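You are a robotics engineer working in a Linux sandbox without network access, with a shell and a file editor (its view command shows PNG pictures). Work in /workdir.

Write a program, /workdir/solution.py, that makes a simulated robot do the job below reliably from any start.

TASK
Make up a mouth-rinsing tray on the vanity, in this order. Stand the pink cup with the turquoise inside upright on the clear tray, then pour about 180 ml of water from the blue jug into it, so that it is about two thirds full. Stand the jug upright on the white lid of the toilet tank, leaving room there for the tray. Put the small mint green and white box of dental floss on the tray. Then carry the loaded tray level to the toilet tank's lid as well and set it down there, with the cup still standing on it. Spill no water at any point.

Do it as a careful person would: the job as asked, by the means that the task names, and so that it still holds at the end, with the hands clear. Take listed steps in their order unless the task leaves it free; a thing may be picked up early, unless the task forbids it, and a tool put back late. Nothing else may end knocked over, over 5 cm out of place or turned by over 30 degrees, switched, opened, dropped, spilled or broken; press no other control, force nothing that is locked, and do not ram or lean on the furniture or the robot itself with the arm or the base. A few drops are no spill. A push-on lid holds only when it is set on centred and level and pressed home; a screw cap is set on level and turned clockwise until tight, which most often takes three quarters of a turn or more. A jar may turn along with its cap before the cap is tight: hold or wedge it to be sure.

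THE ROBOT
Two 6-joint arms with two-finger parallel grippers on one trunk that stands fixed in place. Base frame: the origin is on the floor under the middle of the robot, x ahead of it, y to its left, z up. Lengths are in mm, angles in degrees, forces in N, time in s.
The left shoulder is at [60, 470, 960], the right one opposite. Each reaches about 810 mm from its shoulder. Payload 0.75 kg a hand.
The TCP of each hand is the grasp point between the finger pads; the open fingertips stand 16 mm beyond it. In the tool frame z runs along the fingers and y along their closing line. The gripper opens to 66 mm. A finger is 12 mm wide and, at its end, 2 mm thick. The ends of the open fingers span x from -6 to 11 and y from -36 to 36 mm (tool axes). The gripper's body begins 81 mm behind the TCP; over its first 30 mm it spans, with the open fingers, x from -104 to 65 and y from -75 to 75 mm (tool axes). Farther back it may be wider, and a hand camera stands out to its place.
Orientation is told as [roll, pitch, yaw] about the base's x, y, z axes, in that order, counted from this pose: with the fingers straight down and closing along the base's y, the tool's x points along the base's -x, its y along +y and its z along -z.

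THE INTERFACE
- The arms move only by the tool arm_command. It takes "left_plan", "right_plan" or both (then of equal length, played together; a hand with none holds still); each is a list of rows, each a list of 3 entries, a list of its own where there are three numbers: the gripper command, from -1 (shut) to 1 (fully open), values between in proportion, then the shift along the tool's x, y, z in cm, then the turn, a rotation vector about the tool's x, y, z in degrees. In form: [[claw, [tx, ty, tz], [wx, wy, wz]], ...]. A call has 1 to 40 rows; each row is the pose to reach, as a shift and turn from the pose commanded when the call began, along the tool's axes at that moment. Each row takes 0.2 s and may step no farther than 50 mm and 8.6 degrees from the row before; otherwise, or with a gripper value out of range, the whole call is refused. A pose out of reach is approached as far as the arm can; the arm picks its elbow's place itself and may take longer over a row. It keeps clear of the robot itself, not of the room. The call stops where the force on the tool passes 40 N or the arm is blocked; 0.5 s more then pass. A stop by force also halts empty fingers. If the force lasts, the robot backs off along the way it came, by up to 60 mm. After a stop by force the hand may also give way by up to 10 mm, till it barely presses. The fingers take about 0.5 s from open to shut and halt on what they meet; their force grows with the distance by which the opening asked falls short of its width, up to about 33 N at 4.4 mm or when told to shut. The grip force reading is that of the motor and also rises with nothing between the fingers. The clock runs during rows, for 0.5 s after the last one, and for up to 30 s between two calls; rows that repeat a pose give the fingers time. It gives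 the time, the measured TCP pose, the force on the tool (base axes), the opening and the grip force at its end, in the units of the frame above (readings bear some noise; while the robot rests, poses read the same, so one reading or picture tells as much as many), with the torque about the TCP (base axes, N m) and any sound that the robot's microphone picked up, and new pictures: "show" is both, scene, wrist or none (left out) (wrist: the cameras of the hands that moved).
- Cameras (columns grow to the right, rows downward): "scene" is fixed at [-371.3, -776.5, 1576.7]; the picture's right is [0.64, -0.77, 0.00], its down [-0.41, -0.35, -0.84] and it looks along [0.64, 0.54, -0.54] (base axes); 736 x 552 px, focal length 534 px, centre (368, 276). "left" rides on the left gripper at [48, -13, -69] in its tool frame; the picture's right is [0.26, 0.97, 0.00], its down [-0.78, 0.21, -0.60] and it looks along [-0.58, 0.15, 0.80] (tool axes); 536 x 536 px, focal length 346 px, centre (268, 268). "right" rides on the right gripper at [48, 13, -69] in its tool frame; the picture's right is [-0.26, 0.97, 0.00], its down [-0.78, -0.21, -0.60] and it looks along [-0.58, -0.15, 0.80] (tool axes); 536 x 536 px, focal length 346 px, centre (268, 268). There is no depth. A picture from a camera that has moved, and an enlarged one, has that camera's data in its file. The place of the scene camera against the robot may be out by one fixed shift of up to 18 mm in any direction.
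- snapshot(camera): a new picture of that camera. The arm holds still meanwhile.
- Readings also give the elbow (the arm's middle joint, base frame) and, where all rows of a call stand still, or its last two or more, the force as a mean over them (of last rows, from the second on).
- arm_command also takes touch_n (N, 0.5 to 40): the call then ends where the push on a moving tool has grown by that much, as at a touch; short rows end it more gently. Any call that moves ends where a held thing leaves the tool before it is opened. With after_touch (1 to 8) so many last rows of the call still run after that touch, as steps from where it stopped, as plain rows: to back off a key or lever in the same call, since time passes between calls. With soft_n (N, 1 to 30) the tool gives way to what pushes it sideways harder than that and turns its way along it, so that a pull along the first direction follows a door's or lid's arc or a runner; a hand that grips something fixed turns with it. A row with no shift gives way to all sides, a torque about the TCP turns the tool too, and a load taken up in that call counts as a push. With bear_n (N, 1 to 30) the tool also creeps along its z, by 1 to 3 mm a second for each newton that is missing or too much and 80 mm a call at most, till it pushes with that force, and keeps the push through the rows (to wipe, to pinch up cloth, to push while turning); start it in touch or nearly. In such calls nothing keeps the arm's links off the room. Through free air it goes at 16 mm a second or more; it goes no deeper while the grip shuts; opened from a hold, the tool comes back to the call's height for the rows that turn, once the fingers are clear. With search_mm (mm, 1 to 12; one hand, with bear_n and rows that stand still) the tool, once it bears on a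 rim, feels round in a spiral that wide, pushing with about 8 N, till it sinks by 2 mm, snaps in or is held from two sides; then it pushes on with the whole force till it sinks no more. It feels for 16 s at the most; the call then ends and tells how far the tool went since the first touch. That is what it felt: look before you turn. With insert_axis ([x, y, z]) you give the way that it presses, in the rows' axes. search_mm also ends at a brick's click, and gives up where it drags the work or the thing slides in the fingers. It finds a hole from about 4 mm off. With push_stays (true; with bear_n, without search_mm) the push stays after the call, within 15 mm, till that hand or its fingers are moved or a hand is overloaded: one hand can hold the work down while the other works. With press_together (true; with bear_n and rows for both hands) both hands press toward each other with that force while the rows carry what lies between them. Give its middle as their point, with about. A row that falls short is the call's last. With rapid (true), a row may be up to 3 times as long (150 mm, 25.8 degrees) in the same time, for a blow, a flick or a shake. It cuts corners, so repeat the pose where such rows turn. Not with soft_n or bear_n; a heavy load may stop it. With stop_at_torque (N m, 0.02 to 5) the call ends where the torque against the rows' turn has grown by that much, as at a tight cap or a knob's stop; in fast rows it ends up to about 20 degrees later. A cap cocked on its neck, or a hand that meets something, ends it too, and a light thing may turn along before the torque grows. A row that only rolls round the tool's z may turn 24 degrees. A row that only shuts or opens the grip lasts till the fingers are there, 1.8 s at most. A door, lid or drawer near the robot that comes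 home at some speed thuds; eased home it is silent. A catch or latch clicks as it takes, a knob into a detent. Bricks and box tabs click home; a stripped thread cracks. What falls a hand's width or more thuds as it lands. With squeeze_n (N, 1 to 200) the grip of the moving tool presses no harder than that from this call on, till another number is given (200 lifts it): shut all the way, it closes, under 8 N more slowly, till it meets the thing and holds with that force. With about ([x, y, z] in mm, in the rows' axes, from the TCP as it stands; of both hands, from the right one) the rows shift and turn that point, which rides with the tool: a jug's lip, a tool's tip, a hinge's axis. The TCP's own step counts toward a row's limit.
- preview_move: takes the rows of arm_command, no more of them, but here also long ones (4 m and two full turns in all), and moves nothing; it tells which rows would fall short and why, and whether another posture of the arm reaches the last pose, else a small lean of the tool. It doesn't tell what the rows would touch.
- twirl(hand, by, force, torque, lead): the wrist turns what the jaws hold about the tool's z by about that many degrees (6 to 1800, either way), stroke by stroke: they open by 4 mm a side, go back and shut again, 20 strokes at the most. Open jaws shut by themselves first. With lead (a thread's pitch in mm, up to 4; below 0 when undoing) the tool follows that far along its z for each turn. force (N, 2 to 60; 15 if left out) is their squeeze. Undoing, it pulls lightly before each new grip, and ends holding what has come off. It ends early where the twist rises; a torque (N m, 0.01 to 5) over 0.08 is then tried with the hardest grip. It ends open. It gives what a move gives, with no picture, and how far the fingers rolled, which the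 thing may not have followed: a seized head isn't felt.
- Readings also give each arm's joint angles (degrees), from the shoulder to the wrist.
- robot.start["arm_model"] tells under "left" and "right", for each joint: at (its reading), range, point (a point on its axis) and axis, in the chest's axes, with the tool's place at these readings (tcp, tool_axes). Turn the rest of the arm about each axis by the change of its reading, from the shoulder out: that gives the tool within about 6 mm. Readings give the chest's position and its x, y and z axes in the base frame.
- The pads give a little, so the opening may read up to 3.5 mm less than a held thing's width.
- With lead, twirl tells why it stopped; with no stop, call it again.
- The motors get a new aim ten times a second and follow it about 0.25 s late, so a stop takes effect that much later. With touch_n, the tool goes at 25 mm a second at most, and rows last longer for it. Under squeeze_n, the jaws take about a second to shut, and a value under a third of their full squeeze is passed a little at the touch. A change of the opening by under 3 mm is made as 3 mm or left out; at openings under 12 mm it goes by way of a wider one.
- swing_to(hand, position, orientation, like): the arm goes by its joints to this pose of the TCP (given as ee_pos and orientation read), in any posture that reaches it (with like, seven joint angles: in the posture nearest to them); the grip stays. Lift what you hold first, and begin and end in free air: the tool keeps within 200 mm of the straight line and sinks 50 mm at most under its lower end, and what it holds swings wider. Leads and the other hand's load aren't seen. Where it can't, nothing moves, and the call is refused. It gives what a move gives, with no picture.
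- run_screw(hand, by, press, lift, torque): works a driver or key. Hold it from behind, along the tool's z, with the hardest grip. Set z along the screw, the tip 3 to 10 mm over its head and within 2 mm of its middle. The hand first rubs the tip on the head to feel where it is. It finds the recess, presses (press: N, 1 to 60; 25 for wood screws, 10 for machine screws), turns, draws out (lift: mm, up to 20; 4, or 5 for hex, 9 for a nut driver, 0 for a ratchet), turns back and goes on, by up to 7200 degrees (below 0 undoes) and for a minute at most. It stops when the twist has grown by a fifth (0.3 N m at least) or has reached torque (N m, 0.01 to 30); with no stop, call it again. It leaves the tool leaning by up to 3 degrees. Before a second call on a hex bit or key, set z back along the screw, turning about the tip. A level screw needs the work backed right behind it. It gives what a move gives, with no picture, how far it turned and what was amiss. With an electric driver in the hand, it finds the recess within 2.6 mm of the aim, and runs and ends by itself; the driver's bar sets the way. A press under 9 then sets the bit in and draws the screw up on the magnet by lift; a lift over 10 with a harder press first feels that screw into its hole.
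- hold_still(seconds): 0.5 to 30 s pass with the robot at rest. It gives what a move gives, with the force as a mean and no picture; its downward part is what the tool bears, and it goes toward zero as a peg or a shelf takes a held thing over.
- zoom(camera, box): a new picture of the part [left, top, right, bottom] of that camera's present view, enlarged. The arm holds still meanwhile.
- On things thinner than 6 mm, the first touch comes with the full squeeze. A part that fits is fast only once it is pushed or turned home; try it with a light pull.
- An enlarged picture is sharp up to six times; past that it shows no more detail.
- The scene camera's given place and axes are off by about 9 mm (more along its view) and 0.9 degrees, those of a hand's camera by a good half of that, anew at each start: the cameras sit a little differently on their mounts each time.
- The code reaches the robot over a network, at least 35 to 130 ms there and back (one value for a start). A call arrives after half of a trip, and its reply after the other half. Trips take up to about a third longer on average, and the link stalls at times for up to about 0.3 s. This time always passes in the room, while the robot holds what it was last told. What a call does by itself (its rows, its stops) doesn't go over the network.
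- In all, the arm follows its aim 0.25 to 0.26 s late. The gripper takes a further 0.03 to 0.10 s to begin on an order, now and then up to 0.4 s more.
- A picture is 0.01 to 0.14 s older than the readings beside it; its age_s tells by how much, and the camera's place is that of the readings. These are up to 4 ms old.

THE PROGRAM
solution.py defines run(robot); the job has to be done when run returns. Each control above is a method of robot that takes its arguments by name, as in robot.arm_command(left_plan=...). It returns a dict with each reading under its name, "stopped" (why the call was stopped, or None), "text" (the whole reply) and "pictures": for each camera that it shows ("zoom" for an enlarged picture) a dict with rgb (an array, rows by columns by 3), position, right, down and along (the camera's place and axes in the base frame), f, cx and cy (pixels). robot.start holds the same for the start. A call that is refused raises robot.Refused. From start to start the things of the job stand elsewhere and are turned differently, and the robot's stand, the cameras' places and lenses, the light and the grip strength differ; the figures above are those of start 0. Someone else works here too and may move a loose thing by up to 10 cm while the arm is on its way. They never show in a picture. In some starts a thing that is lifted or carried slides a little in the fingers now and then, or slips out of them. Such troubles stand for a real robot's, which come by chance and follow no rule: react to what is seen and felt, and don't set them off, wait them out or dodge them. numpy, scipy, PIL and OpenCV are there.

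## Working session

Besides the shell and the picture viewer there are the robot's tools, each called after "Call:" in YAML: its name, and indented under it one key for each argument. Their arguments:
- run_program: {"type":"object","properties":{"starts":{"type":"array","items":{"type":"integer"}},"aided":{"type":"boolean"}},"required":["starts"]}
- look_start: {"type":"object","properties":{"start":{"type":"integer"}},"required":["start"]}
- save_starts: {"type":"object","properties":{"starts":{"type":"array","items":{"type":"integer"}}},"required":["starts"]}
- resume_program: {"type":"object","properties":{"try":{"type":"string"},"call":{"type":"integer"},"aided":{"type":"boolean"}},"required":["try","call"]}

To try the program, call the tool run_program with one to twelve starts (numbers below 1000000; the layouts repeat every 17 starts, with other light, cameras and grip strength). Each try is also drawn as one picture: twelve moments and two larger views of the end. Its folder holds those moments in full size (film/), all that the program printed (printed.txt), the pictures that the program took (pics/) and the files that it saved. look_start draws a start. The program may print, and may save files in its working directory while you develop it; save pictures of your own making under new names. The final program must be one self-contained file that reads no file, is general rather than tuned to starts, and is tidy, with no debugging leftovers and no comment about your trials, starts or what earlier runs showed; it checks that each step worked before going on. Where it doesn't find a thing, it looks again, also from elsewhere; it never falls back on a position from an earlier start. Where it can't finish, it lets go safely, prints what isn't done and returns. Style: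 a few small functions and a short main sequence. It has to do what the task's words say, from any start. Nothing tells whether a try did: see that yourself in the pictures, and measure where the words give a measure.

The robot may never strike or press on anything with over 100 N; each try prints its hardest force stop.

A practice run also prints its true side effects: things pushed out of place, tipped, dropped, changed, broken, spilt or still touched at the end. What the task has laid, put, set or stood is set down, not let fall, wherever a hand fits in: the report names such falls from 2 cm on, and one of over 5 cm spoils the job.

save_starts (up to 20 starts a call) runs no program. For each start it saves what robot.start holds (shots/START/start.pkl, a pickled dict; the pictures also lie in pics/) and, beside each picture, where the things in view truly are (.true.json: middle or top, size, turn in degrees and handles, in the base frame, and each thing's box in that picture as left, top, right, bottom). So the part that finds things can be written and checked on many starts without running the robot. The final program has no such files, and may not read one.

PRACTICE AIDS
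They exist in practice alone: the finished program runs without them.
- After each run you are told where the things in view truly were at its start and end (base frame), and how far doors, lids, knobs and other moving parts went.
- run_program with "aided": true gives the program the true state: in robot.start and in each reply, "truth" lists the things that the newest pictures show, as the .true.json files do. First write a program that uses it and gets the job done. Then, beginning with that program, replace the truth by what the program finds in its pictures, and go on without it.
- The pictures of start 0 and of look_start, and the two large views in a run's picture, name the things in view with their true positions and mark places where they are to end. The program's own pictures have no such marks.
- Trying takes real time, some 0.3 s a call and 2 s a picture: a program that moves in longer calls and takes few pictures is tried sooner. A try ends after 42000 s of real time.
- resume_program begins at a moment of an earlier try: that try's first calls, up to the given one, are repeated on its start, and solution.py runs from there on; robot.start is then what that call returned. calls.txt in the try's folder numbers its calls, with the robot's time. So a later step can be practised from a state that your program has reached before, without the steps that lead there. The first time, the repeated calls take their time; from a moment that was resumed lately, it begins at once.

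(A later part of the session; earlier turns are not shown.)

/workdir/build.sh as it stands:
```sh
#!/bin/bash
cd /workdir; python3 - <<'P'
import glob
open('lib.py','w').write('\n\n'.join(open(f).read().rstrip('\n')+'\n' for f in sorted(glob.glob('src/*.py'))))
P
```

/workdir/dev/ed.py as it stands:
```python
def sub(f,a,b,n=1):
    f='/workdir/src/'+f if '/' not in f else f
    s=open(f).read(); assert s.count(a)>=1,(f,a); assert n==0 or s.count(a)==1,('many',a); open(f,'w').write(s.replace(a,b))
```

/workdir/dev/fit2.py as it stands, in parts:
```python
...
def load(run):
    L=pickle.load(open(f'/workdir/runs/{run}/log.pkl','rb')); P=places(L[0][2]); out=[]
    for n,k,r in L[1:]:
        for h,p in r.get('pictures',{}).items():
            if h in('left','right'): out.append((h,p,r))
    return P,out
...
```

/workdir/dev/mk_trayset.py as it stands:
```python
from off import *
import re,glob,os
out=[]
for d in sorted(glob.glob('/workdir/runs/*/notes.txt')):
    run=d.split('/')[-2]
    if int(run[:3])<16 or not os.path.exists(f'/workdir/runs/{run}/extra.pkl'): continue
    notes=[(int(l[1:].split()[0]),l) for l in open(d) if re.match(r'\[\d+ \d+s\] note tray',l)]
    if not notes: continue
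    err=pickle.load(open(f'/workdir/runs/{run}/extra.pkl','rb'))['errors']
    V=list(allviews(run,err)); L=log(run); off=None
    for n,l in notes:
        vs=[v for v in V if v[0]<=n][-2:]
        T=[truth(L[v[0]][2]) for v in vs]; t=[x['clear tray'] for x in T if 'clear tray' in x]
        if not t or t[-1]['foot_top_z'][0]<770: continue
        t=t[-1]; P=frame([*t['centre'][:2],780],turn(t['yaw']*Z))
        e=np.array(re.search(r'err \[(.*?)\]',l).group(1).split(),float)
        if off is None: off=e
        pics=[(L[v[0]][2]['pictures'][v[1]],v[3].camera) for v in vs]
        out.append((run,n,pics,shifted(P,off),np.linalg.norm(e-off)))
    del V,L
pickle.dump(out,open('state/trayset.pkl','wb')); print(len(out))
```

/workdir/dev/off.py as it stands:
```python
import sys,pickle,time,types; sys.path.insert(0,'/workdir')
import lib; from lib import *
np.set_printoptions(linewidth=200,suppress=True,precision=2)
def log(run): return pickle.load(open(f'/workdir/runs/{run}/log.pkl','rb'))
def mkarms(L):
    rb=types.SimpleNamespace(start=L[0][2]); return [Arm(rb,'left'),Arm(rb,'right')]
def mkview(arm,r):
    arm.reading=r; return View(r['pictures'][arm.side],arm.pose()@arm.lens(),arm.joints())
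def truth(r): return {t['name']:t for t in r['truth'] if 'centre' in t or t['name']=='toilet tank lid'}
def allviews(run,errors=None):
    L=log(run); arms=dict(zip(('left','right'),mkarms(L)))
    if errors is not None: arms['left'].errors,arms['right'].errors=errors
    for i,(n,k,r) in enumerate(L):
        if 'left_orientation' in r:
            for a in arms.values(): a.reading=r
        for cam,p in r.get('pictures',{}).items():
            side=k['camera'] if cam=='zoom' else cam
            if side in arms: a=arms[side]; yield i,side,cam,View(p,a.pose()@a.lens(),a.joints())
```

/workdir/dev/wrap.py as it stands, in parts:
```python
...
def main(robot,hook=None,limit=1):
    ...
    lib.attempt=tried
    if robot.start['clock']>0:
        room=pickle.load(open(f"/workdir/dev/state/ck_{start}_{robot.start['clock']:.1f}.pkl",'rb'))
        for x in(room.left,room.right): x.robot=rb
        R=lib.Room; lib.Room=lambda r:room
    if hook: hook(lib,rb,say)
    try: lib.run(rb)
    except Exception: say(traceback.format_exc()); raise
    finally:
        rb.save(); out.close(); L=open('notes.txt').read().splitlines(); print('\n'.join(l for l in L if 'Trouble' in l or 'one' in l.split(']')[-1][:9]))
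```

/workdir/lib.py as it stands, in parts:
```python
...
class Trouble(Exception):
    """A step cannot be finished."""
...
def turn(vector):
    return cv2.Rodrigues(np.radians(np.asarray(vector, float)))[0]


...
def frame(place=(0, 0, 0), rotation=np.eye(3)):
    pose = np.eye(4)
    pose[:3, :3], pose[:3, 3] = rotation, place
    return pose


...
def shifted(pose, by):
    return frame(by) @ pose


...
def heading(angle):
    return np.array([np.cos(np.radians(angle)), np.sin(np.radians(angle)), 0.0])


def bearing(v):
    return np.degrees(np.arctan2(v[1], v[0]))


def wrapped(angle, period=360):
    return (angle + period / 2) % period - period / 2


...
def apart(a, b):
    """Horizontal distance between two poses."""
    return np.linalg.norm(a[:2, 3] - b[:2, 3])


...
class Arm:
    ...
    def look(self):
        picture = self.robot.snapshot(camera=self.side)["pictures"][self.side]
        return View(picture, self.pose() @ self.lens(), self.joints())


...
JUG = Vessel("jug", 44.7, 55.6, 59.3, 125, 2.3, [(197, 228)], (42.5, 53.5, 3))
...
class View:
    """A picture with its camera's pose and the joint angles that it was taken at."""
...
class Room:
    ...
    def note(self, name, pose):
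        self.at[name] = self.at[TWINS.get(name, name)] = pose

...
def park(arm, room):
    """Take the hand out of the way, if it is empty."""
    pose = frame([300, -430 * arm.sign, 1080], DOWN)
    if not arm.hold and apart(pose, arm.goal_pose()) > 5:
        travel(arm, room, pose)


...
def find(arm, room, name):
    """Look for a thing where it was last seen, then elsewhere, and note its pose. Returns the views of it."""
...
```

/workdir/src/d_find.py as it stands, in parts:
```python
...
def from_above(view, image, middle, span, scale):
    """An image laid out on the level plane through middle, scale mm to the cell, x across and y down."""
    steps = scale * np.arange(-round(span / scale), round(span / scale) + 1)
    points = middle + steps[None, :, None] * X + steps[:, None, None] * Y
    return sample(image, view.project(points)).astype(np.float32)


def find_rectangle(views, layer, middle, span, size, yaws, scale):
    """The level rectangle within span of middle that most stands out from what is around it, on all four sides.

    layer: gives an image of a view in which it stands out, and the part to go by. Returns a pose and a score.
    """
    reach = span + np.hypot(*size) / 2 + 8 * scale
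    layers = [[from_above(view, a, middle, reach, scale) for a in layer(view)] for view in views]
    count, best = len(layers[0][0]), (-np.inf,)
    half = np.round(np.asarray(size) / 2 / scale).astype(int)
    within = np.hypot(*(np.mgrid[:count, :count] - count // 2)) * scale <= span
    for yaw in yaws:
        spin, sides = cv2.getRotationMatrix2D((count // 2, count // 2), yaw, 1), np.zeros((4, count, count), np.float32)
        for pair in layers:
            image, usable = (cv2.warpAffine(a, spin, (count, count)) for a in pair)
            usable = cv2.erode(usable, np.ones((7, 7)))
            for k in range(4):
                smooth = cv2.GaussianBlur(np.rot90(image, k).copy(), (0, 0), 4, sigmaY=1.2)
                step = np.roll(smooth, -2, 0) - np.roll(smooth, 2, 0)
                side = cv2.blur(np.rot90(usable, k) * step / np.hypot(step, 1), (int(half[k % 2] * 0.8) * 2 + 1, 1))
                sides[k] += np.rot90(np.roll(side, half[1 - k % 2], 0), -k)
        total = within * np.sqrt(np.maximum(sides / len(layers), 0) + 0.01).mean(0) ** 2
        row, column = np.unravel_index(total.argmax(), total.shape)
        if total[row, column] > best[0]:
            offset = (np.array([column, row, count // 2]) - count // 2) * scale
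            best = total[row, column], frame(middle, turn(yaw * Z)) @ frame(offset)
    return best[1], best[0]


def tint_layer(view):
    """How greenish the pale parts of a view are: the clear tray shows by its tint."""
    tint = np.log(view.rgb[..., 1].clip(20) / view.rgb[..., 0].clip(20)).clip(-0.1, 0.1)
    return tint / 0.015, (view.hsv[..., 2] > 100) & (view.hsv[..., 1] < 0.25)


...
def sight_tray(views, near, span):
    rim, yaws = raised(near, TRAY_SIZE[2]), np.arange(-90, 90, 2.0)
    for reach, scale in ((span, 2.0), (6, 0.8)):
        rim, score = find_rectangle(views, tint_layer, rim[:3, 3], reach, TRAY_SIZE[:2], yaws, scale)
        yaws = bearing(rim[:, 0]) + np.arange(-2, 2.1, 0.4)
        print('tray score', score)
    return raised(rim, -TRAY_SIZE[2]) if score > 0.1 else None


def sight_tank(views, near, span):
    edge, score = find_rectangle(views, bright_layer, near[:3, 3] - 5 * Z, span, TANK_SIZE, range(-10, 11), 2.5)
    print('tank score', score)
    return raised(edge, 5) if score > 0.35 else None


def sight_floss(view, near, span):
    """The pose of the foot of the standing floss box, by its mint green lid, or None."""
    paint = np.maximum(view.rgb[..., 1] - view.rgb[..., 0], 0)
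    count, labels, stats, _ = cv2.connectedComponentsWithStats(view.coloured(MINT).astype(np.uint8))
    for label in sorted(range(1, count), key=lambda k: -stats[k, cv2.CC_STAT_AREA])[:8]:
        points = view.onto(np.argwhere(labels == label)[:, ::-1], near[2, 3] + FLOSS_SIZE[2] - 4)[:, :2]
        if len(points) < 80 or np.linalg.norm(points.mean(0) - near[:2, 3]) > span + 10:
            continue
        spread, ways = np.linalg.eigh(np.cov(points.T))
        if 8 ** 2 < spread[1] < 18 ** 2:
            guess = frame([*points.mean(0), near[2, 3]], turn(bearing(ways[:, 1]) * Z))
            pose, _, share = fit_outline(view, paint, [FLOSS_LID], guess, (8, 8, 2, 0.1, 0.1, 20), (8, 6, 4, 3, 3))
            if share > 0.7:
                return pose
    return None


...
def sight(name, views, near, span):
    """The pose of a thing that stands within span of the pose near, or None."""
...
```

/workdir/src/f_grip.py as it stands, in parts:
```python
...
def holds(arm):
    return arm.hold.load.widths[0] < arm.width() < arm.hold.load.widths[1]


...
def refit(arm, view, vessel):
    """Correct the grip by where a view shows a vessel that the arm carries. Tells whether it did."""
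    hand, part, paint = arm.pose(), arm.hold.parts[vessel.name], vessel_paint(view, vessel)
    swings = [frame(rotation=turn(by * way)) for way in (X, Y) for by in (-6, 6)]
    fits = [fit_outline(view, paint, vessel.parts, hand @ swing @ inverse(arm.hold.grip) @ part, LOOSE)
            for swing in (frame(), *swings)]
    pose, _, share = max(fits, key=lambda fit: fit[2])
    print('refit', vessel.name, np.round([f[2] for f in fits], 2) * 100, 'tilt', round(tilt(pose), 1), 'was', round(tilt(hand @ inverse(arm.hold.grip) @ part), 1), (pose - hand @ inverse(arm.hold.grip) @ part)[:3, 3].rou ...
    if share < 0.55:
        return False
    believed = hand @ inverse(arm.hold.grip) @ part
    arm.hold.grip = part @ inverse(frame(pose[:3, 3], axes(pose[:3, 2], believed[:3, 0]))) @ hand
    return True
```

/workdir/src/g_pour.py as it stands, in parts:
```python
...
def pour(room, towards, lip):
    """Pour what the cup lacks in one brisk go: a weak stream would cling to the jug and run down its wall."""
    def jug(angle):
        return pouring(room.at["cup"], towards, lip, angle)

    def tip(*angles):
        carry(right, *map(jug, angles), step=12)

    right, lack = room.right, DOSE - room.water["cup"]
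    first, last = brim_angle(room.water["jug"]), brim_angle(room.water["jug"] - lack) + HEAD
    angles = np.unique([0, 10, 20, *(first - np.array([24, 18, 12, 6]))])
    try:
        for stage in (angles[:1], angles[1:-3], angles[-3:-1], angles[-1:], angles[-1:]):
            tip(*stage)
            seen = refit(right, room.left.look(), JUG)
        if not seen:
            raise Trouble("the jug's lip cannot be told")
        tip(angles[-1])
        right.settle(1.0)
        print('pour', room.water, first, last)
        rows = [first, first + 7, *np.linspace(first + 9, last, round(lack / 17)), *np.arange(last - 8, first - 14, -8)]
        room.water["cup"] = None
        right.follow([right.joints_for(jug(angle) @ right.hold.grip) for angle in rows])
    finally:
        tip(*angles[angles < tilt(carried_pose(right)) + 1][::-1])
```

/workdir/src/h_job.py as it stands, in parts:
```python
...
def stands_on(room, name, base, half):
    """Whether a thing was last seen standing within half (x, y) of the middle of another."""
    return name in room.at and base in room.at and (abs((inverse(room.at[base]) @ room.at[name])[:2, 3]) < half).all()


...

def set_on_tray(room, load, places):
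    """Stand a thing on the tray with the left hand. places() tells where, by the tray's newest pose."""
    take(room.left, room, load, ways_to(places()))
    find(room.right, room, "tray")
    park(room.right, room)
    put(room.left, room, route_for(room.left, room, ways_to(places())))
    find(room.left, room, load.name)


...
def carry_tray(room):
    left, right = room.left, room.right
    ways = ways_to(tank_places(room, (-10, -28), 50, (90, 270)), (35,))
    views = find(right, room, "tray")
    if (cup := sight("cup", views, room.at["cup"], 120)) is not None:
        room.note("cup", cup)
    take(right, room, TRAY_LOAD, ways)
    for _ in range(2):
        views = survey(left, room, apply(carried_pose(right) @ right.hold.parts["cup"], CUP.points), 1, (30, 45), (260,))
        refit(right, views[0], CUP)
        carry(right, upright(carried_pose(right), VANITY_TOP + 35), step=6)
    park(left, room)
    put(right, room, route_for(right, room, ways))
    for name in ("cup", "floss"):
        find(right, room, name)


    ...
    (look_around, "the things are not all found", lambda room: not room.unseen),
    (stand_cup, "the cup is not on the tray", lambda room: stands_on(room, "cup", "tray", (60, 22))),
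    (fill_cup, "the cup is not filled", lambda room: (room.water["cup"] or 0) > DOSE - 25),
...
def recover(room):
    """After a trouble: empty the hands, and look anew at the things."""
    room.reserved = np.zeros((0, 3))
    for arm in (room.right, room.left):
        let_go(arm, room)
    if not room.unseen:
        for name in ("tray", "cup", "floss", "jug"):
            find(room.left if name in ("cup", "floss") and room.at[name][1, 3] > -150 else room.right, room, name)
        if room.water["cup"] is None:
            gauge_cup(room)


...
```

```bash
cd /workdir && python3 - <<'P'
s=open('src/d_find.py').read()
a=s.index('def find_rectangle'); b=s.index('def sight_floss')
new='''def edge_fields(view, layer, middle, span, scale):
    """Seen from above: which way lines run (as a doubled angle), and which way the layer's image rises."""
    fine = from_above(view, view.hsv[..., 2], middle, span, scale / 2)
    down, across = np.gradient(cv2.GaussianBlur(fine, (0, 0), 0.7) - cv2.GaussianBlur(fine, (0, 0), 3))
    moments = cv2.GaussianBlur(np.dstack([across ** 2 - down ** 2, 2 * across * down, across ** 2 + down ** 2]), (0, 0), 2)
    lines = (moments[..., :2] / (moments[..., 2:] + NOISE))[::2, ::2]
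    image, usable = (from_above(view, a, middle, span, scale) for a in layer(view))
    slopes = 4 * np.dstack(np.gradient(cv2.GaussianBlur(image, (0, 0), 1.4))[::-1])
    weights = cv2.erode(usable, np.ones((7, 7))) / np.hypot(np.linalg.norm(slopes, axis=2), 1)
    return np.dstack([lines, slopes * weights[..., None]])


NOISE, BASE = 0.12, 0.15


def find_rectangle(views, layer, middle, span, size, yaws, scale):
    """The level rectangle within span of middle that has a line along each side, and stands out inside of these.

    layer: gives an image of a view in which it stands out, and the part to go by. Returns a pose and a score.
    """
    reach = scale * round((span + np.hypot(*size) / 2) / scale + 8)
    fields = [edge_fields(view, layer, middle, reach, scale) for view in views]
    count, best = len(fields[0]), (-np.inf,)
    half = np.round(np.asarray(size) / 2 / scale).astype(int)
    within = np.hypot(*(np.mgrid[:count, :count] - count // 2)) * scale <= span
    for yaw in yaws:
        spin, total = cv2.getRotationMatrix2D((count // 2, count // 2), yaw, 1), 1.0 * within
        turned = np.array([cv2.warpAffine(field, spin, (count, count)) for field in fields])
        for k in range(4):
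            out, twice = (heading(n * (yaw + 90 * k))[:2].astype(np.float32) for n in (1, 2))
            edge = (np.maximum(turned[..., :2] @ twice, 0) ** 2 * (BASE - turned[..., 2:] @ out)).mean(0)
            side = cv2.blur(np.rot90(edge, k).copy(), (1, int(0.8 * half[1 - k % 2]) * 2 + 1))
            total *= (np.rot90(np.roll(side, -half[k % 2], 1), -k).clip(0) + 0.01) ** 0.25
        row, column = np.unravel_index(total.argmax(), total.shape)
        if total[row, column] > best[0]:
            offset = (np.array([column, row, count // 2]) - count // 2) * scale
            best = total[row, column], frame(middle, turn(yaw * Z)) @ frame(offset)
    return best[1], best[0]


'''
old=s[a:b]; keep=old[old.index('def tint_layer'):]
open('src/d_find.py','w').write(s[:a]+new+keep)
P
./build.sh; cd dev; sed -e "s/note tray/note tank/; s/trayset/tankset/; s/\[-2:\]/[-3:]/; s/'clear tray'/'toilet tank lid'/g; s/if not t or .*: continue/if not t or n==0: continue/; s/P=frame(\[\*t\['centre'\]\[:2\],780\],turn(t\['yaw'\]\*Z))/P=frame(t['top'])/; s/shifted(P,off)/P/; s/np.linalg.norm(e-off)/e/" mk_trayset.py > mk_tankset.py; python3 mk_tankset.py
cat > t_rect.py <<'P'
from off import *
lib.print=lambda *a:scores.append(a[-1])
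scores=[]
def one(a):
    name,k,par=a; lib.NOISE,lib.BASE=par; run,n,pics,P,e=S[name][k]; views=[View(p,c) for p,c in pics]; scores.clear()
    t=time.time(); Q=sight(name,views,shifted(P,[20.3,30.7,0]),170)
    return k,np.array(scores),None if Q is None else np.r_[(Q-P)[:2,3],wrapped(bearing(Q[:,0])-bearing(P[:,0]),180)].round(1),e if name=='tank' else '',round(time.time()-t,1)
S={n:pickle.load(open(f'state/{n}set.pkl','rb')) for n in('tray','tank')}
if __name__=='__main__':
    from multiprocessing import Pool
    pool=Pool(2)
    for name in sys.argv[1].split(','):
        for r in pool.map(one,[(name,k,eval(sys.argv[2])) for k in range(len(S[name]))]): print(*r,end=' | ' if r[0]%2==0 else '\n')
        print()
P
python3 t_rect.py tray,tank "(.12,.15)"
```

```text
Traceback (most recent call last):
  File "/workdir/dev/mk_tankset.py", line 15, in <module>
    t=t[-1]; P=frame(t['top'])
                     ~^^^^^^^
KeyError: 'top'
Traceback (most recent call last):
  File "/workdir/dev/t_rect.py", line 8, in <module>
    S={n:pickle.load(open(f'state/{n}set.pkl','rb')) for n in('tray','tank')}
                     ~~~~^^^^^^^^^^^^^^^^^^^^^^^^^^
FileNotFoundError: [Errno 2] No such file or directory: 'state/tankset.pkl'
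```

```bash
cd /workdir/dev; sed -i "s/P=frame(t\['top'\])/P=frame([*(t.get('centre') or t['top'])[:2],720])/" mk_tankset.py; python3 mk_tankset.py; python3 t_rect.py tray,tank "(.12,.15)"
```

```text
11multiprocessing.pool.RemoteTraceback: 
"""
Traceback (most recent call last):
  File "/workdir/dev/t_rect.py", line 6, in one
    t=time.time(); Q=sight(name,views,shifted(P,[20.3,30.7,0]),170)
                     ^^^^^
NameError: name 'sight' is not defined
"""

The above exception was the direct cause of the following exception:

Traceback (most recent call last):
  File "/workdir/dev/t_rect.py", line 13, in <module>
    for r in pool.map(one,[(name,k,eval(sys.argv[2])) for k in range(len(S[name]))]): print(*r,end=' | ' if r[0]%2==0 else '\n')
             ~~~~~~~~^^^^^^^^^^^^^^^^^^^^^^^^^^^^^^^^^^^^^^^^^^^^^^^^^^^^^^^^^^^^^^^
NameError: name 'sight' is not defined
```

```bash
cd /workdir && python3 - <<'P'
o=open('dev/old/src_ctx3/d_find.py').read()
open('src/d_find.py','a').write(o[o.index('def sight_floss'):])
P
./build.sh; cd dev; python3 t_rect.py tray,tank "(.12,.15)"
```

```text
0 [0.24 0.26] [-0.1 -0.2 -0.4]  0.8 | 1 [0.27 0.25] [-0.9 -0.4  0. ]  0.8
2 [0.2  0.27] [ 0.7 -0.1 -0.4]  0.7 | 3 [0.17 0.23] [1.1 0.  0. ]  0.7
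4 [0.31 0.41] [0.3 0.3 0. ]  0.7 | 5 [0.36 0.4 ] [0.3 0.7 0. ]  0.8
6 [0.26 0.31] [1.1 0.7 0. ]  0.8 | 7 [0.37 0.26] [-0.9  0.3  0. ]  0.7
8 [0.38 0.27] [-0.9 -0.5  0. ]  0.8 | 9 [0.24 0.32] [0.5 0.4 0.6]  0.8
10 [0.28 0.32] [ 0.2 -0.   0.6]  0.8 | 11 [0.18 0.2 ] [ 0.3 -2.1 -1. ]  0.8
12 [0.17 0.21] [ 0.2 -2.4 -1. ]  0.8 | 13 [0.38 0.38] [-0.9  1.1  0. ]  0.8
14 [0.35 0.39] [-0.5  1.5  0. ]  0.8 | 15 [0.28 0.33] [-0.5  1.5  0. ]  0.8
16 [0.27 0.32] [-0.5  1.5  0. ]  0.8 | 17 [0.31 0.4 ] [-0.5  0.3  0. ]  0.7
18 [0.35 0.4 ] [-0.9  0.3  0. ]  0.8 | 19 [0.27 0.21] [-0.9 -0.1  0. ]  0.8
20 [0.39 0.34] [-0.1 -0.5  0. ]  0.8 | 21 [0.38 0.25] [-0.9 -0.5  0. ]  0.8
22 [0.39 0.31] [ 0.3 -0.5  0. ]  0.8 | 23 [0.24 0.3 ] [ 0.7 -0.   1. ]  0.8
24 [0.28 0.32] [-0.1 -0.5  0.6]  0.8 | 25 [0.21 0.27] [-0.1 -0.6  0.2]  0.8
26 [0.2  0.26] [-0.1 -0.6  0.2]  0.8 | 27 [0.11 0.12] [ 0.3 -0.5 -1. ]  0.7
28 [0.09 0.12] [ 0.6 -0.8  0.6]  0.7 | 29 [0.08 0.05] None  0.8
30 [0.1  0.15] [ 0.6 -0.8  0.2]  0.8 | 31 [0.08 0.1 ] [15.  -1.1  0.2]  0.8
32 [0.08 0.05] None  0.8 | 33 [0.11 0.12] [ 0.6 -0.8  0.2]  0.7
34 [0.41 0.42] [ 0.3 -0.1  0. ]  0.7 | 35 [0.36 0.36] [-0.1 -0.1  0. ]  0.7
36 [0.27 0.27] [-0.1  0.7  0. ]  0.7 | 37 [0.29 0.3 ] [-0.1  0.7  0. ]  0.8
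38 [0.3  0.29] [ 0.3 -0.5 -1. ]  0.8 | 39 [0.27 0.29] [ 0.3 -0.5 -1. ]  0.7
40 [0.35 0.38] [-0.1  1.9  0. ]  0.7 | 41 [0.36 0.4 ] [0.3 1.5 0. ]  0.7
42 [0.1  0.08] None  0.7 | 43 [0.08 0.07] None  0.8
44 [0.1  0.09] None  0.8 | 45 [0.11 0.09] None  0.7

0 [0.62] [5.3 0.7 0. ] [ 1.2 -4.3  0. ] 0.5 | 1 [0.6] [ 5.3 -4.3  0. ] [ -0.5 -10.1   0. ] 0.5
2 [0.59] [ 2.8 -1.8  0. ] [ 1.  -6.4  0. ] 0.5 | 3 [0.5] [2.8 0.7 0. ] [-6. -7.  0.] 0.5
4 [0.33] None [-0.5 -6.7  0. ] 0.5 | 5 [0.59] [ 5.3 -6.8  0. ] [  1.5 -14.5   0. ] 0.5
6 [0.53] [-2.2 -1.8  0. ] [-5.7 -4.   0. ] 0.5 | 7 [0.58] [ 5.3 -1.8  0. ] [-1.5 -8.9  0. ] 0.5
8 [0.51] [ 2.8 -4.3  0. ] [-6. -7.  0.] 0.5 | 9 [0.52] [-2.2 -1.8  0. ] [-5.6 -9.8  0. ] 0.4
10 [0.32] None [-1.  -9.5  0. ] 0.5 | 
```

```bash
cd /workdir && python3 - <<'P'
import sys; sys.path.insert(0,'dev')
from ed import sub
sub('d_find.py','''NOISE, BASE = 0.12, 0.15


''','')
sub('d_find.py','+ NOISE)','+ 0.12)')
sub('d_find.py','(BASE - ','(0.15 - ')
sub('d_find.py','if score > 0.1 else','if score > 0.15 else')
sub('d_find.py','if score > 0.35 else','if score > 0.2 else')
sub('h_job.py','''def set_on_tray(room, load, places):''','''def cup_on_tray(room):
    return stands_on(room, "cup", "tray", (60, 22))


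def find_tray(room):
    """Look for the tray, unless the cup that it bears is seen to stand where it stood."""
    if cup_on_tray(room):
        before = room.at["cup"]
        find(room.right, room, "cup")
        if apart(before, room.at["cup"]) < 8:
            return
    find(room.right, room, "tray")


def set_on_tray(room, load, places):''')
sub('h_job.py','''    find(room.right, room, "tray")
    park(room.right, room)''','''    find_tray(room)
    park(room.right, room)''')
sub('h_job.py','''    views = find(right, room, "tray")
    if (cup := sight("cup", views, room.at["cup"], 120)) is not None:
        room.note("cup", cup)
''','''    find_tray(room)
    if not cup_on_tray(room):
        return
''')
sub('h_job.py','''lambda room: stands_on(room, "cup", "tray", (60, 22))),''','''cup_on_tray),''')
sub('h_job.py','''        for name in ("tray", "cup", "floss", "jug"):
''','''        find_tray(room)
        for name in ("cup", "floss", "jug"):
''')
sub('f_grip.py','''for by in (-6, 6)]''','''for by in (-15, -7, 7, 15)]''')
sub('g_pour.py','''            seen = refit(right, room.left.look(), JUG)
        if not seen:
            raise Trouble("the jug's lip cannot be told")
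''','''            if not (refit(right, room.left.look(), JUG) or stage[0] < angles[-1] and stage[0] > 0):
                raise Trouble("the jug's lip cannot be told")
''')
sub('g_pour.py','''    finally:
        tip(''','''    finally:
        if holds(right):
            tip(''')
P
./build.sh; cat > solution.py <<'P'
import sys; sys.path[:0]=['/workdir/dev']
import wrap
def run(robot): wrap.main(robot,limit=3)
P
cd dev; python3 - <<'P'
from off import *
L=log('018_start22')
for i in (0,100,118,len(L)-2):
  for j in range(i,i+12):
    if j<len(L) and L[j][2].get('pictures'):
        for t in L[j][2]['truth']:
            if t['name'] in('bath jug','rinsing cup'): print(j,t)
        break
P
grep -h refit ../runs/01[68]*/notes.txt | cut -c1-200 | sed 's/np.float64//g'
```

```text
0 {'name': 'rinsing cup', 'centre': [301.0, 124.0, 825.0], 'size': [76.0, 76.0, 90.0], 'yaw': -164.0, 'tilt': 0, 'foot_top_z': [780.0, 870.0]}
0 {'name': 'bath jug', 'centre': [500.0, -20.0, 843.0], 'size': [151.0, 109.0, 125.0], 'yaw': 180.0, 'tilt': 0, 'foot_top_z': [780.0, 905.0]}
100 {'name': 'rinsing cup', 'centre': [368.0, -17.0, 829.0], 'size': [76.0, 76.0, 90.0], 'yaw': -141.0, 'tilt': 0, 'foot_top_z': [784.0, 874.0]}
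100 {'name': 'bath jug', 'centre': [428.0, -96.0, 902.0], 'size': [151.0, 109.0, 125.0], 'yaw': -140.0, 'tilt': 6, 'foot_top_z': [832.0, 971.0]}
129 {'name': 'rinsing cup', 'centre': [368.0, -17.0, 829.0], 'size': [76.0, 76.0, 90.0], 'yaw': -141.0, 'tilt': 0, 'foot_top_z': [784.0, 874.0]}
129 {'name': 'bath jug', 'centre': [645.0, -645.0, 782.0], 'size': [151.0, 109.0, 125.0], 'yaw': 95.0, 'tilt': 0, 'foot_top_z': [720.0, 845.0]}
254 {'name': 'rinsing cup', 'centre': [661.0, -491.0, 769.0], 'size': [76.0, 76.0, 90.0], 'yaw': 126.0, 'tilt': 0, 'foot_top_z': [724.0, 814.0]}
254 {'name': 'bath jug', 'centre': [645.0, -645.0, 782.0], 'size': [151.0, 109.0, 125.0], 'yaw': 95.0, 'tilt': 0, 'foot_top_z': [720.0, 845.0]}
[102 292s] refit jug [(0.91), (0.89), (0.88), (0.91), (0.88)] tilt 0.4 was 0.2 [-1.3  1.  -0.1] w 4.3
[104 296s] refit jug [(0.94), (0.92), (0.93), (0.9), (0.94)] tilt 28.3 was 28.4 [-0.2  1.7 -0.4] w 4.3
[106 299s] refit jug [(0.56), (0.54), (0.56), (0.56), (0.58)] tilt 37.2 was 40.3 [ 1.5  7.1 -4.3] w 4.0
[108 301s] refit jug [(0.81), (0.82), (0.83), (0.81), (0.82)] tilt 44.1 was 46.4 [-0.8  6.   2.2] w 4.0
[110 303s] refit jug [(0.87), (0.85), (0.85), (0.85), (0.88)] tilt 46.4 was 46.2 [0.  0.3 0.7] w 4.0
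[189 515s] refit cup [(0.88), (0.92), (0.9), (0.91), (0.94)] tilt 0.8 was 1.0 [0.2 1.4 8.7] w 2.2
[192 519s] refit cup [(0.87), (0.86), (0.89), (0.89), (0.86)] tilt 1.0 was 0.7 [-0.  -1.5 -2.5] w 2.2
[104 318s] refit jug [89. 88. 87. 88. 89.] tilt 0.8 was 1.1 [1.9 5.  4.4] w 5.2
[106 323s] refit jug [97. 98. 97. 95. 97.] tilt 27.2 was 28.1 [0.8 1.4 1.6] w 4.9
[108 325s] refit jug [89. 91. 89. 89. 88.] tilt 35.2 was 40.3 [-2.6 10.2 -2.6] w 4.5
[110 328s] refit jug [91. 91. 92. 91. 92.] tilt 46.3 was 46.3 [ 0.7 -0.6  1. ] w 4.5
[112 329s] refit jug [91. 90. 91. 90. 90.] tilt 46.5 was 46.6 [-0.   0.3  0. ] w 4.5
[100 288s] refit jug [69. 71. 71. 71. 70.] tilt 5.2 was 0.3 [-6.  14.1  4.5] w 4.2
[102 292s] refit jug [97. 97. 97. 97. 97.] tilt 26.7 was 28.1 [-2.4  2.8 -0.5] w 4.2
[104 295s] refit jug [95. 93. 92. 95. 94.] tilt 39.8 was 40.2 [-0.9  1.   0. ] w 4.2
[106 297s] refit jug [95. 96. 96. 95. 95.] tilt 46.2 was 46.0 [-0.3  0.1  0.7] w 4.2
[108 298s] refit jug [96. 97. 96. 95. 96.] tilt 46.4 was 46.4 [-0.1 -0.  -0.2] w 4.2
[228 634s] refit cup [94. 92. 94. 94. 92.] tilt 0.8 was 1.1 [0.7 0.7 7.3] w 2.0
[231 638s] refit cup [87. 89. 87. 87. 89.] tilt 1.0 was 0.5 [-0.9 -0.3 -2.7] w 2.0
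[101 310s] refit jug [ 8.  9. 32. 26. 15.] tilt 18.9 was 0.2 [ 28.1  16.2 -16.9] w 2.9
[103 315s] refit jug [40. 25. 18. 97. 23.] tilt 31.8 was 28.2 [ 23.4   8.4 -32.1] w 2.6
[105 318s] refit jug [91. 88. 90. 89. 90.] tilt 36.0 was 40.2 [-6.8  8.3 -2.6] w 2.6
[107 320s] refit jug [88. 89. 87. 88. 89.] tilt 41.5 was 46.4 [-7.2  8.7 -4.3] w 2.6
[109 322s] refit jug [92. 93. 91. 92. 93.] tilt 43.6 was 46.7 [-4.1  7.4 -3.3] w 2.6
```

Call:
run_program:
  starts: [7,12,13,15]
  aided: true

```text
start 7: the program ran to its end; ended at 601 s after 208 calls; force stops 0; side effects: none; picture: runs/021_start7/film.png
truly, at the start (base frame, mm): rinsing cup middle [260.0, 140.0, 825.0], turned -90.0 degrees; clear tray top [330.0, 30.0, 783.0], turned 0.0 degrees; bath jug middle [500.0, 30.0, 843.0], turned 180.0 degrees; toilet tank lid top [676.0, -443.0, 720.0], turned -90.0 degrees; dental floss box middle [300.0, 210.0, 798.0], turned 177.0 degrees; clear tray middle [330.0, 30.0, 794.0], turned 0.0 degrees; floss box lid middle [300.0, 210.0, 822.0], turned to -0.0 degrees (shut 0.0, open 140.0); argan oil bottle cap middle [666.0, -58.0, 941.0], turned -90.0 degrees; aloe gel bottle cap middle [702.0, -69.0, 967.0], turned -90.0 degrees; tea tree oil bottle cap middle [670.0, -14.0, 924.0], turned -90.0 degrees; nail remover bottle cap middle [656.0, 31.0, 906.0], turned -90.0 degrees; argan oil bottle middle [666.0, -58.0, 872.0], turned -90.0 degrees; serum bottle cap middle [687.0, 29.0, 947.0], turned -90.0 degrees; face wash tube middle [663.0, 92.0, 869.0], turned -98.0 degrees; aloe gel bottle middle [702.0, -69.0, 880.0], turned -90.0 degrees; micellar water bottle cap middle [735.0, -44.0, 975.0], turned -90.0 degrees
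truly, at the end (base frame, mm): rinsing cup middle [651.0, -424.0, 769.0], turned 125.0 degrees; clear tray top [646.0, -385.0, 723.0], turned -90.0 degrees; bath jug middle [658.0, -580.0, 782.0], turned 107.0 degrees; toilet tank lid top [676.0, -443.0, 720.0], turned -90.0 degrees; dental floss box middle [643.0, -323.0, 742.0], turned 1.0 degrees; clear tray middle [646.0, -385.0, 734.0], turned -90.0 degrees
truly, parts that move: floss box lid turns from 0 (shut) to 140 (open) degrees: -0 at the start, -0 to -0 on the way, -0 at the end; body mist can button slides from 0 (shut) to 3 (open) mm: -0 at the start, -0 to -0 on the way, -0 at the end; basin cold tap turns from 0 (shut) to 80 (open) degrees: 0 at the start, 0 to 0 on the way, 0 at the end; soap dispenser pump slides from 0 (shut) to 14 (open) mm: -0 at the start, -0 to -0 on the way, -0 at the end; basin stopper slides from 0 (shut) to 10 (open) mm: 0 at the start, 0 to 0 on the way, 0 at the end; right tip-out tray turns from 0 (shut) to 42 (open) degrees: -0 at the start, -0 to -0 on the way, -0 at the end; flush lever turns from 0 (shut) to 35 (open) degrees: -0 at the start, -0 to -0 on the way, -0 at the end; face wash tube flip lid turns from 0 (shut) to 150 (open) degrees: -0 at the start, -0 to -0 on the way, -0 at the end
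[208 601s] Done, with 183 ml in the cup.

start 12: the program crashed; ended at 316 s after 101 calls; force stops 3, the hardest at 40 N; side effects: bath jug is still touched; bath jug does not stay where it was left; picture: runs/021_start12/film.png
truly, at the start (base frame, mm): rinsing cup middle [310.0, 140.0, 825.0], turned -90.0 degrees; clear tray top [333.0, 20.0, 783.0], turned -180.0 degrees; bath jug middle [550.0, 30.0, 843.0], turned 180.0 degrees; toilet tank lid top [726.0, -443.0, 720.0], turned -90.0 degrees; dental floss box middle [300.0, 325.0, 798.0], turned -62.0 degrees; clear tray middle [333.0, 20.0, 794.0], turned -180.0 degrees; floss box lid middle [300.0, 325.0, 822.0], turned to -0.0 degrees (shut 0.0, open 140.0); argan oil bottle cap middle [716.0, -58.0, 941.0], turned -90.0 degrees
truly, at the end (base frame, mm): rinsing cup middle [369.0, 23.0, 829.0], turned -75.0 degrees; clear tray top [333.0, 20.0, 783.0], turned -180.0 degrees; bath jug middle [543.0, 39.0, 857.0], turned 179.0 degrees; toilet tank lid top [726.0, -443.0, 720.0], turned -90.0 degrees; dental floss box middle [300.0, 325.0, 798.0], turned -62.0 degrees; clear tray middle [333.0, 20.0, 794.0], turned -180.0 degrees; nail remover bottle cap middle [706.0, 31.0, 906.0], turned -90.0 degrees; face wash tube middle [713.0, 92.0, 869.0], turned -98.0 degrees; nail remover bottle middle [706.0, 31.0, 847.0], turned -90.0 degrees; serum bottle cap middle [737.0, 29.0, 947.0], turned -90.0 degrees; tea tree oil bottle cap middle [720.0, -14.0, 924.0], turned -90.0 degrees; serum bottle middle [737.0, 29.0, 870.0], turned -90.0 degrees; tea tree oil bottle middle [720.0, -14.0, 856.0], turned -90.0 degrees; body mist can middle [776.0, 105.0, 893.0], turned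 -110.0 degrees; toiletry basket middle [749.0, 21.0, 839.0], turned -88.0 degrees; argan oil bottle cap middle [716.0, -58.0, 941.0], turned -90.0 degrees
truly, parts that move: floss box lid turns from 0 (shut) to 140 (open) degrees: -0 at the start, -0 to -0 on the way, -0 at the end; body mist can button slides from 0 (shut) to 3 (open) mm: -0 at the start, -0 to -0 on the way, -0 at the end; basin stopper slides from 0 (shut) to 10 (open) mm: 0 at the start, 0 to 0 on the way, 0 at the end; basin cold tap turns from 0 (shut) to 80 (open) degrees: 0 at the start, 0 to 0 on the way, 0 at the end; soap dispenser pump slides from 0 (shut) to 14 (open) mm: -0 at the start, -0 to -0 on the way, -0 at the end; pop-up drain rod slides from 0 (shut) to 30 (open) mm: -0 at the start, -0 to -0 on the way, -0 at the end; basin hot tap turns from 0 (shut) to 80 (open) degrees: 0 at the start, 0 to 0 on the way, 0 at the end; flush lever turns from 0 (shut) to 35 (open) degrees: -0 at the start, -0 to -0 on the way, -0 at the end
STOP stopped in row 3 (left hand): the force on the tool passed its limit at 40 N (the readings are from after the stop); the commanded pose is now the measured one
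STOP stopped in row 4 (left hand): the force on the tool passed its limit at 40 N (the readings are from after the stop); the commanded pose is now the measured one
STOP stopped in row 4 (left hand): the force on the tool passed its limit at 40 N (the readings are from after the stop); the commanded pose is now the measured one
[99 313s] Trouble: the left arm was stopped: stopped in row 3 (left hand): the force on the tool passed its limit at 40 N (the readings are from after the stop); the commanded pose is now the measured one
[100 315s] Trouble: the left arm was stopped: stopped in row 4 (left hand): the force on the tool passed its limit at 40 N (the readings are from after the stop); the commanded pose is now the measured one
[101 316s] Trouble: the left arm was stopped: stopped in row 4 (left hand): the force on the tool passed its limit at 40 N (the readings are from after the stop); the commanded pose is now the measured one
Traceback (most recent call last):
  File "solution.py", line 3, in run
    def run(robot): wrap.main(robot,limit=3)
                    ~~~~~~~~~^^^^^^^^^^^^^^^
  File "/workdir/dev/wrap.py", line 45, in main
    try: lib.run(rb)
         ~~~~~~~^^^^
  File "/workdir/runs/021_start12/lib.py", line 1421, in run
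    in_order = attempt(robot, undone(room)[0][0] if in_order else recover, room)
  File "/workdir/dev/wrap.py", line 37, in tried
    if fails[0]>=limit: raise SystemError('dev limit')
                        ^^^^^^^^^^^^^^^^^^^^^^^^^^^^^^
SystemError: dev limit

start 13: the program ran to its end; ended at 620 s after 215 calls; force stops 0; side effects: none; picture: runs/021_start13/film.png
truly, at the start (base frame, mm): rinsing cup middle [302.0, 116.0, 825.0], turned -174.0 degrees; clear tray top [380.0, -20.0, 783.0], turned 0.0 degrees; bath jug middle [550.0, -20.0, 843.0], turned 180.0 degrees; toilet tank lid top [726.0, -493.0, 720.0], turned -90.0 degrees; dental floss box middle [280.0, 311.0, 798.0], turned 17.0 degrees; clear tray middle [380.0, -20.0, 794.0], turned 0.0 degrees; floss box lid middle [280.0, 311.0, 822.0], turned to -0.0 degrees (shut 0.0, open 140.0); argan oil bottle cap middle [716.0, -108.0, 941.0], turned -90.0 degrees
truly, at the end (base frame, mm): rinsing cup middle [701.0, -479.0, 769.0], turned 135.0 degrees; clear tray top [698.0, -442.0, 723.0], turned -90.0 degrees; bath jug middle [695.0, -640.0, 782.0], turned 103.0 degrees; toilet tank lid top [726.0, -493.0, 720.0], turned -90.0 degrees; dental floss box middle [698.0, -379.0, 742.0], turned -1.0 degrees; clear tray middle [698.0, -442.0, 734.0], turned -90.0 degrees
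truly, parts that move: floss box lid turns from 0 (shut) to 140 (open) degrees: -0 at the start, -0 to -0 on the way, -0 at the end; body mist can button slides from 0 (shut) to 3 (open) mm: -0 at the start, -0 to -0 on the way, -0 at the end; basin cold tap turns from 0 (shut) to 80 (open) degrees: 0 at the start, 0 to 0 on the way, 0 at the end; soap dispenser pump slides from 0 (shut) to 14 (open) mm: -0 at the start, -0 to -0 on the way, -0 at the end; basin stopper slides from 0 (shut) to 10 (open) mm: 0 at the start, 0 to 0 on the way, 0 at the end; pop-up drain rod slides from 0 (shut) to 30 (open) mm: -0 at the start, -0 to -0 on the way, -0 at the end; basin hot tap turns from 0 (shut) to 80 (open) degrees: 0 at the start, 0 to 0 on the way, 0 at the end; flush lever turns from 0 (shut) to 35 (open) degrees: -0 at the start, -0 to -0 on the way, -0 at the end
[215 620s] Done, with 182 ml in the cup.

start 15: the program crashed; ended at 373 s after 126 calls; force stops 3, the hardest at 40 N; side effects: bath jug is still touched; picture: runs/021_start15/film.png
truly, at the start (base frame, mm): rinsing cup middle [359.0, 142.0, 825.0], turned -86.0 degrees; clear tray top [380.0, 30.0, 783.0], turned 0.0 degrees; bath jug middle [567.0, 46.0, 843.0], turned -94.0 degrees; toilet tank lid top [726.0, -443.0, 720.0], turned -90.0 degrees; dental floss box middle [293.0, 311.0, 798.0], turned 27.0 degrees; clear tray middle [380.0, 30.0, 794.0], turned 0.0 degrees; floss box lid middle [293.0, 311.0, 822.0], turned to -0.0 degrees (shut 0.0, open 140.0)
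truly, at the end (base frame, mm): rinsing cup middle [415.0, 33.0, 829.0], turned -67.0 degrees; clear tray top [380.0, 30.0, 783.0], turned 0.0 degrees; bath jug middle [545.0, -22.0, 848.0], turned -120.0 degrees; toilet tank lid top [726.0, -443.0, 720.0], turned -90.0 degrees; dental floss box middle [293.0, 311.0, 798.0], turned 27.0 degrees; clear tray middle [380.0, 30.0, 794.0], turned 0.0 degrees; argan oil bottle cap middle [716.0, -58.0, 941.0], turned -90.0 degrees; argan oil bottle middle [716.0, -58.0, 872.0], turned -90.0 degrees; tea tree oil bottle cap middle [720.0, -14.0, 924.0], turned -90.0 degrees; nail remover bottle cap middle [706.0, 31.0, 906.0], turned -90.0 degrees; tea tree oil bottle middle [720.0, -14.0, 856.0], turned -90.0 degrees; nail remover bottle middle [706.0, 31.0, 847.0], turned -90.0 degrees; aloe gel bottle middle [752.0, -69.0, 880.0], turned -90.0 degrees; serum bottle middle [737.0, 28.0, 870.0], turned -90.0 degrees; serum bottle cap middle [737.0, 28.0, 947.0], turned -90.0 degrees; aloe gel bottle cap middle [752.0, -69.0, 967.0], turned -90.0 degrees
truly, parts that move: floss box lid turns from 0 (shut) to 140 (open) degrees: -0 at the start, -0 to -0 on the way, -0 at the end; body mist can button slides from 0 (shut) to 3 (open) mm: -0 at the start, -0 to -0 on the way, -0 at the end; basin stopper slides from 0 (shut) to 10 (open) mm: 0 at the start, 0 to 0 on the way, 0 at the end; soap dispenser pump slides from 0 (shut) to 14 (open) mm: -0 at the start, -0 to -0 on the way, -0 at the end; basin cold tap turns from 0 (shut) to 80 (open) degrees: 0 at the start, 0 to 0 on the way, 0 at the end; pop-up drain rod slides from 0 (shut) to 30 (open) mm: -0 at the start, -0 to -0 on the way, -0 at the end; basin hot tap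 turns from 0 (shut) to 80 (open) degrees: 0 at the start, 0 to 0 on the way, 0 at the end
STOP stopped in row 5 (right hand): the force on the tool passed its limit at 40 N (the readings are from after the stop); the commanded pose is now the measured one
STOP stopped in row 3 (right hand): the force on the tool passed its limit at 40 N (the readings are from after the stop); the commanded pose is now the measured one
STOP stopped in row 4 (right hand): the force on the tool passed its limit at 40 N (the readings are from after the stop); the commanded pose is now the measured one
[124 370s] Trouble: the right arm was stopped: stopped in row 5 (right hand): the force on the tool passed its limit at 40 N (the readings are from after the stop); the commanded pose is now the measured one
[125 371s] Trouble: the right arm was stopped: stopped in row 3 (right hand): the force on the tool passed its limit at 40 N (the readings are from after the stop); the commanded pose is now the measured one
[126 373s] Trouble: the right arm was stopped: stopped in row 4 (right hand): the force on the tool passed its limit at 40 N (the readings are from after the stop); the commanded pose is now the measured one
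Traceback (most recent call last):
  File "solution.py", line 3, in run
    def run(robot): wrap.main(robot,limit=3)
                    ~~~~~~~~~^^^^^^^^^^^^^^^
  File "/workdir/dev/wrap.py", line 45, in main
    try: lib.run(rb)
         ~~~~~~~^^^^
  File "/workdir/runs/021_start15/lib.py", line 1421, in run
    in_order = attempt(robot, undone(room)[0][0] if in_order else recover, room)
  File "/workdir/dev/wrap.py", line 37, in tried
    if fails[0]>=limit: raise SystemError('dev limit')
                        ^^^^^^^^^^^^^^^^^^^^^^^^^^^^^^
SystemError: dev limit
```

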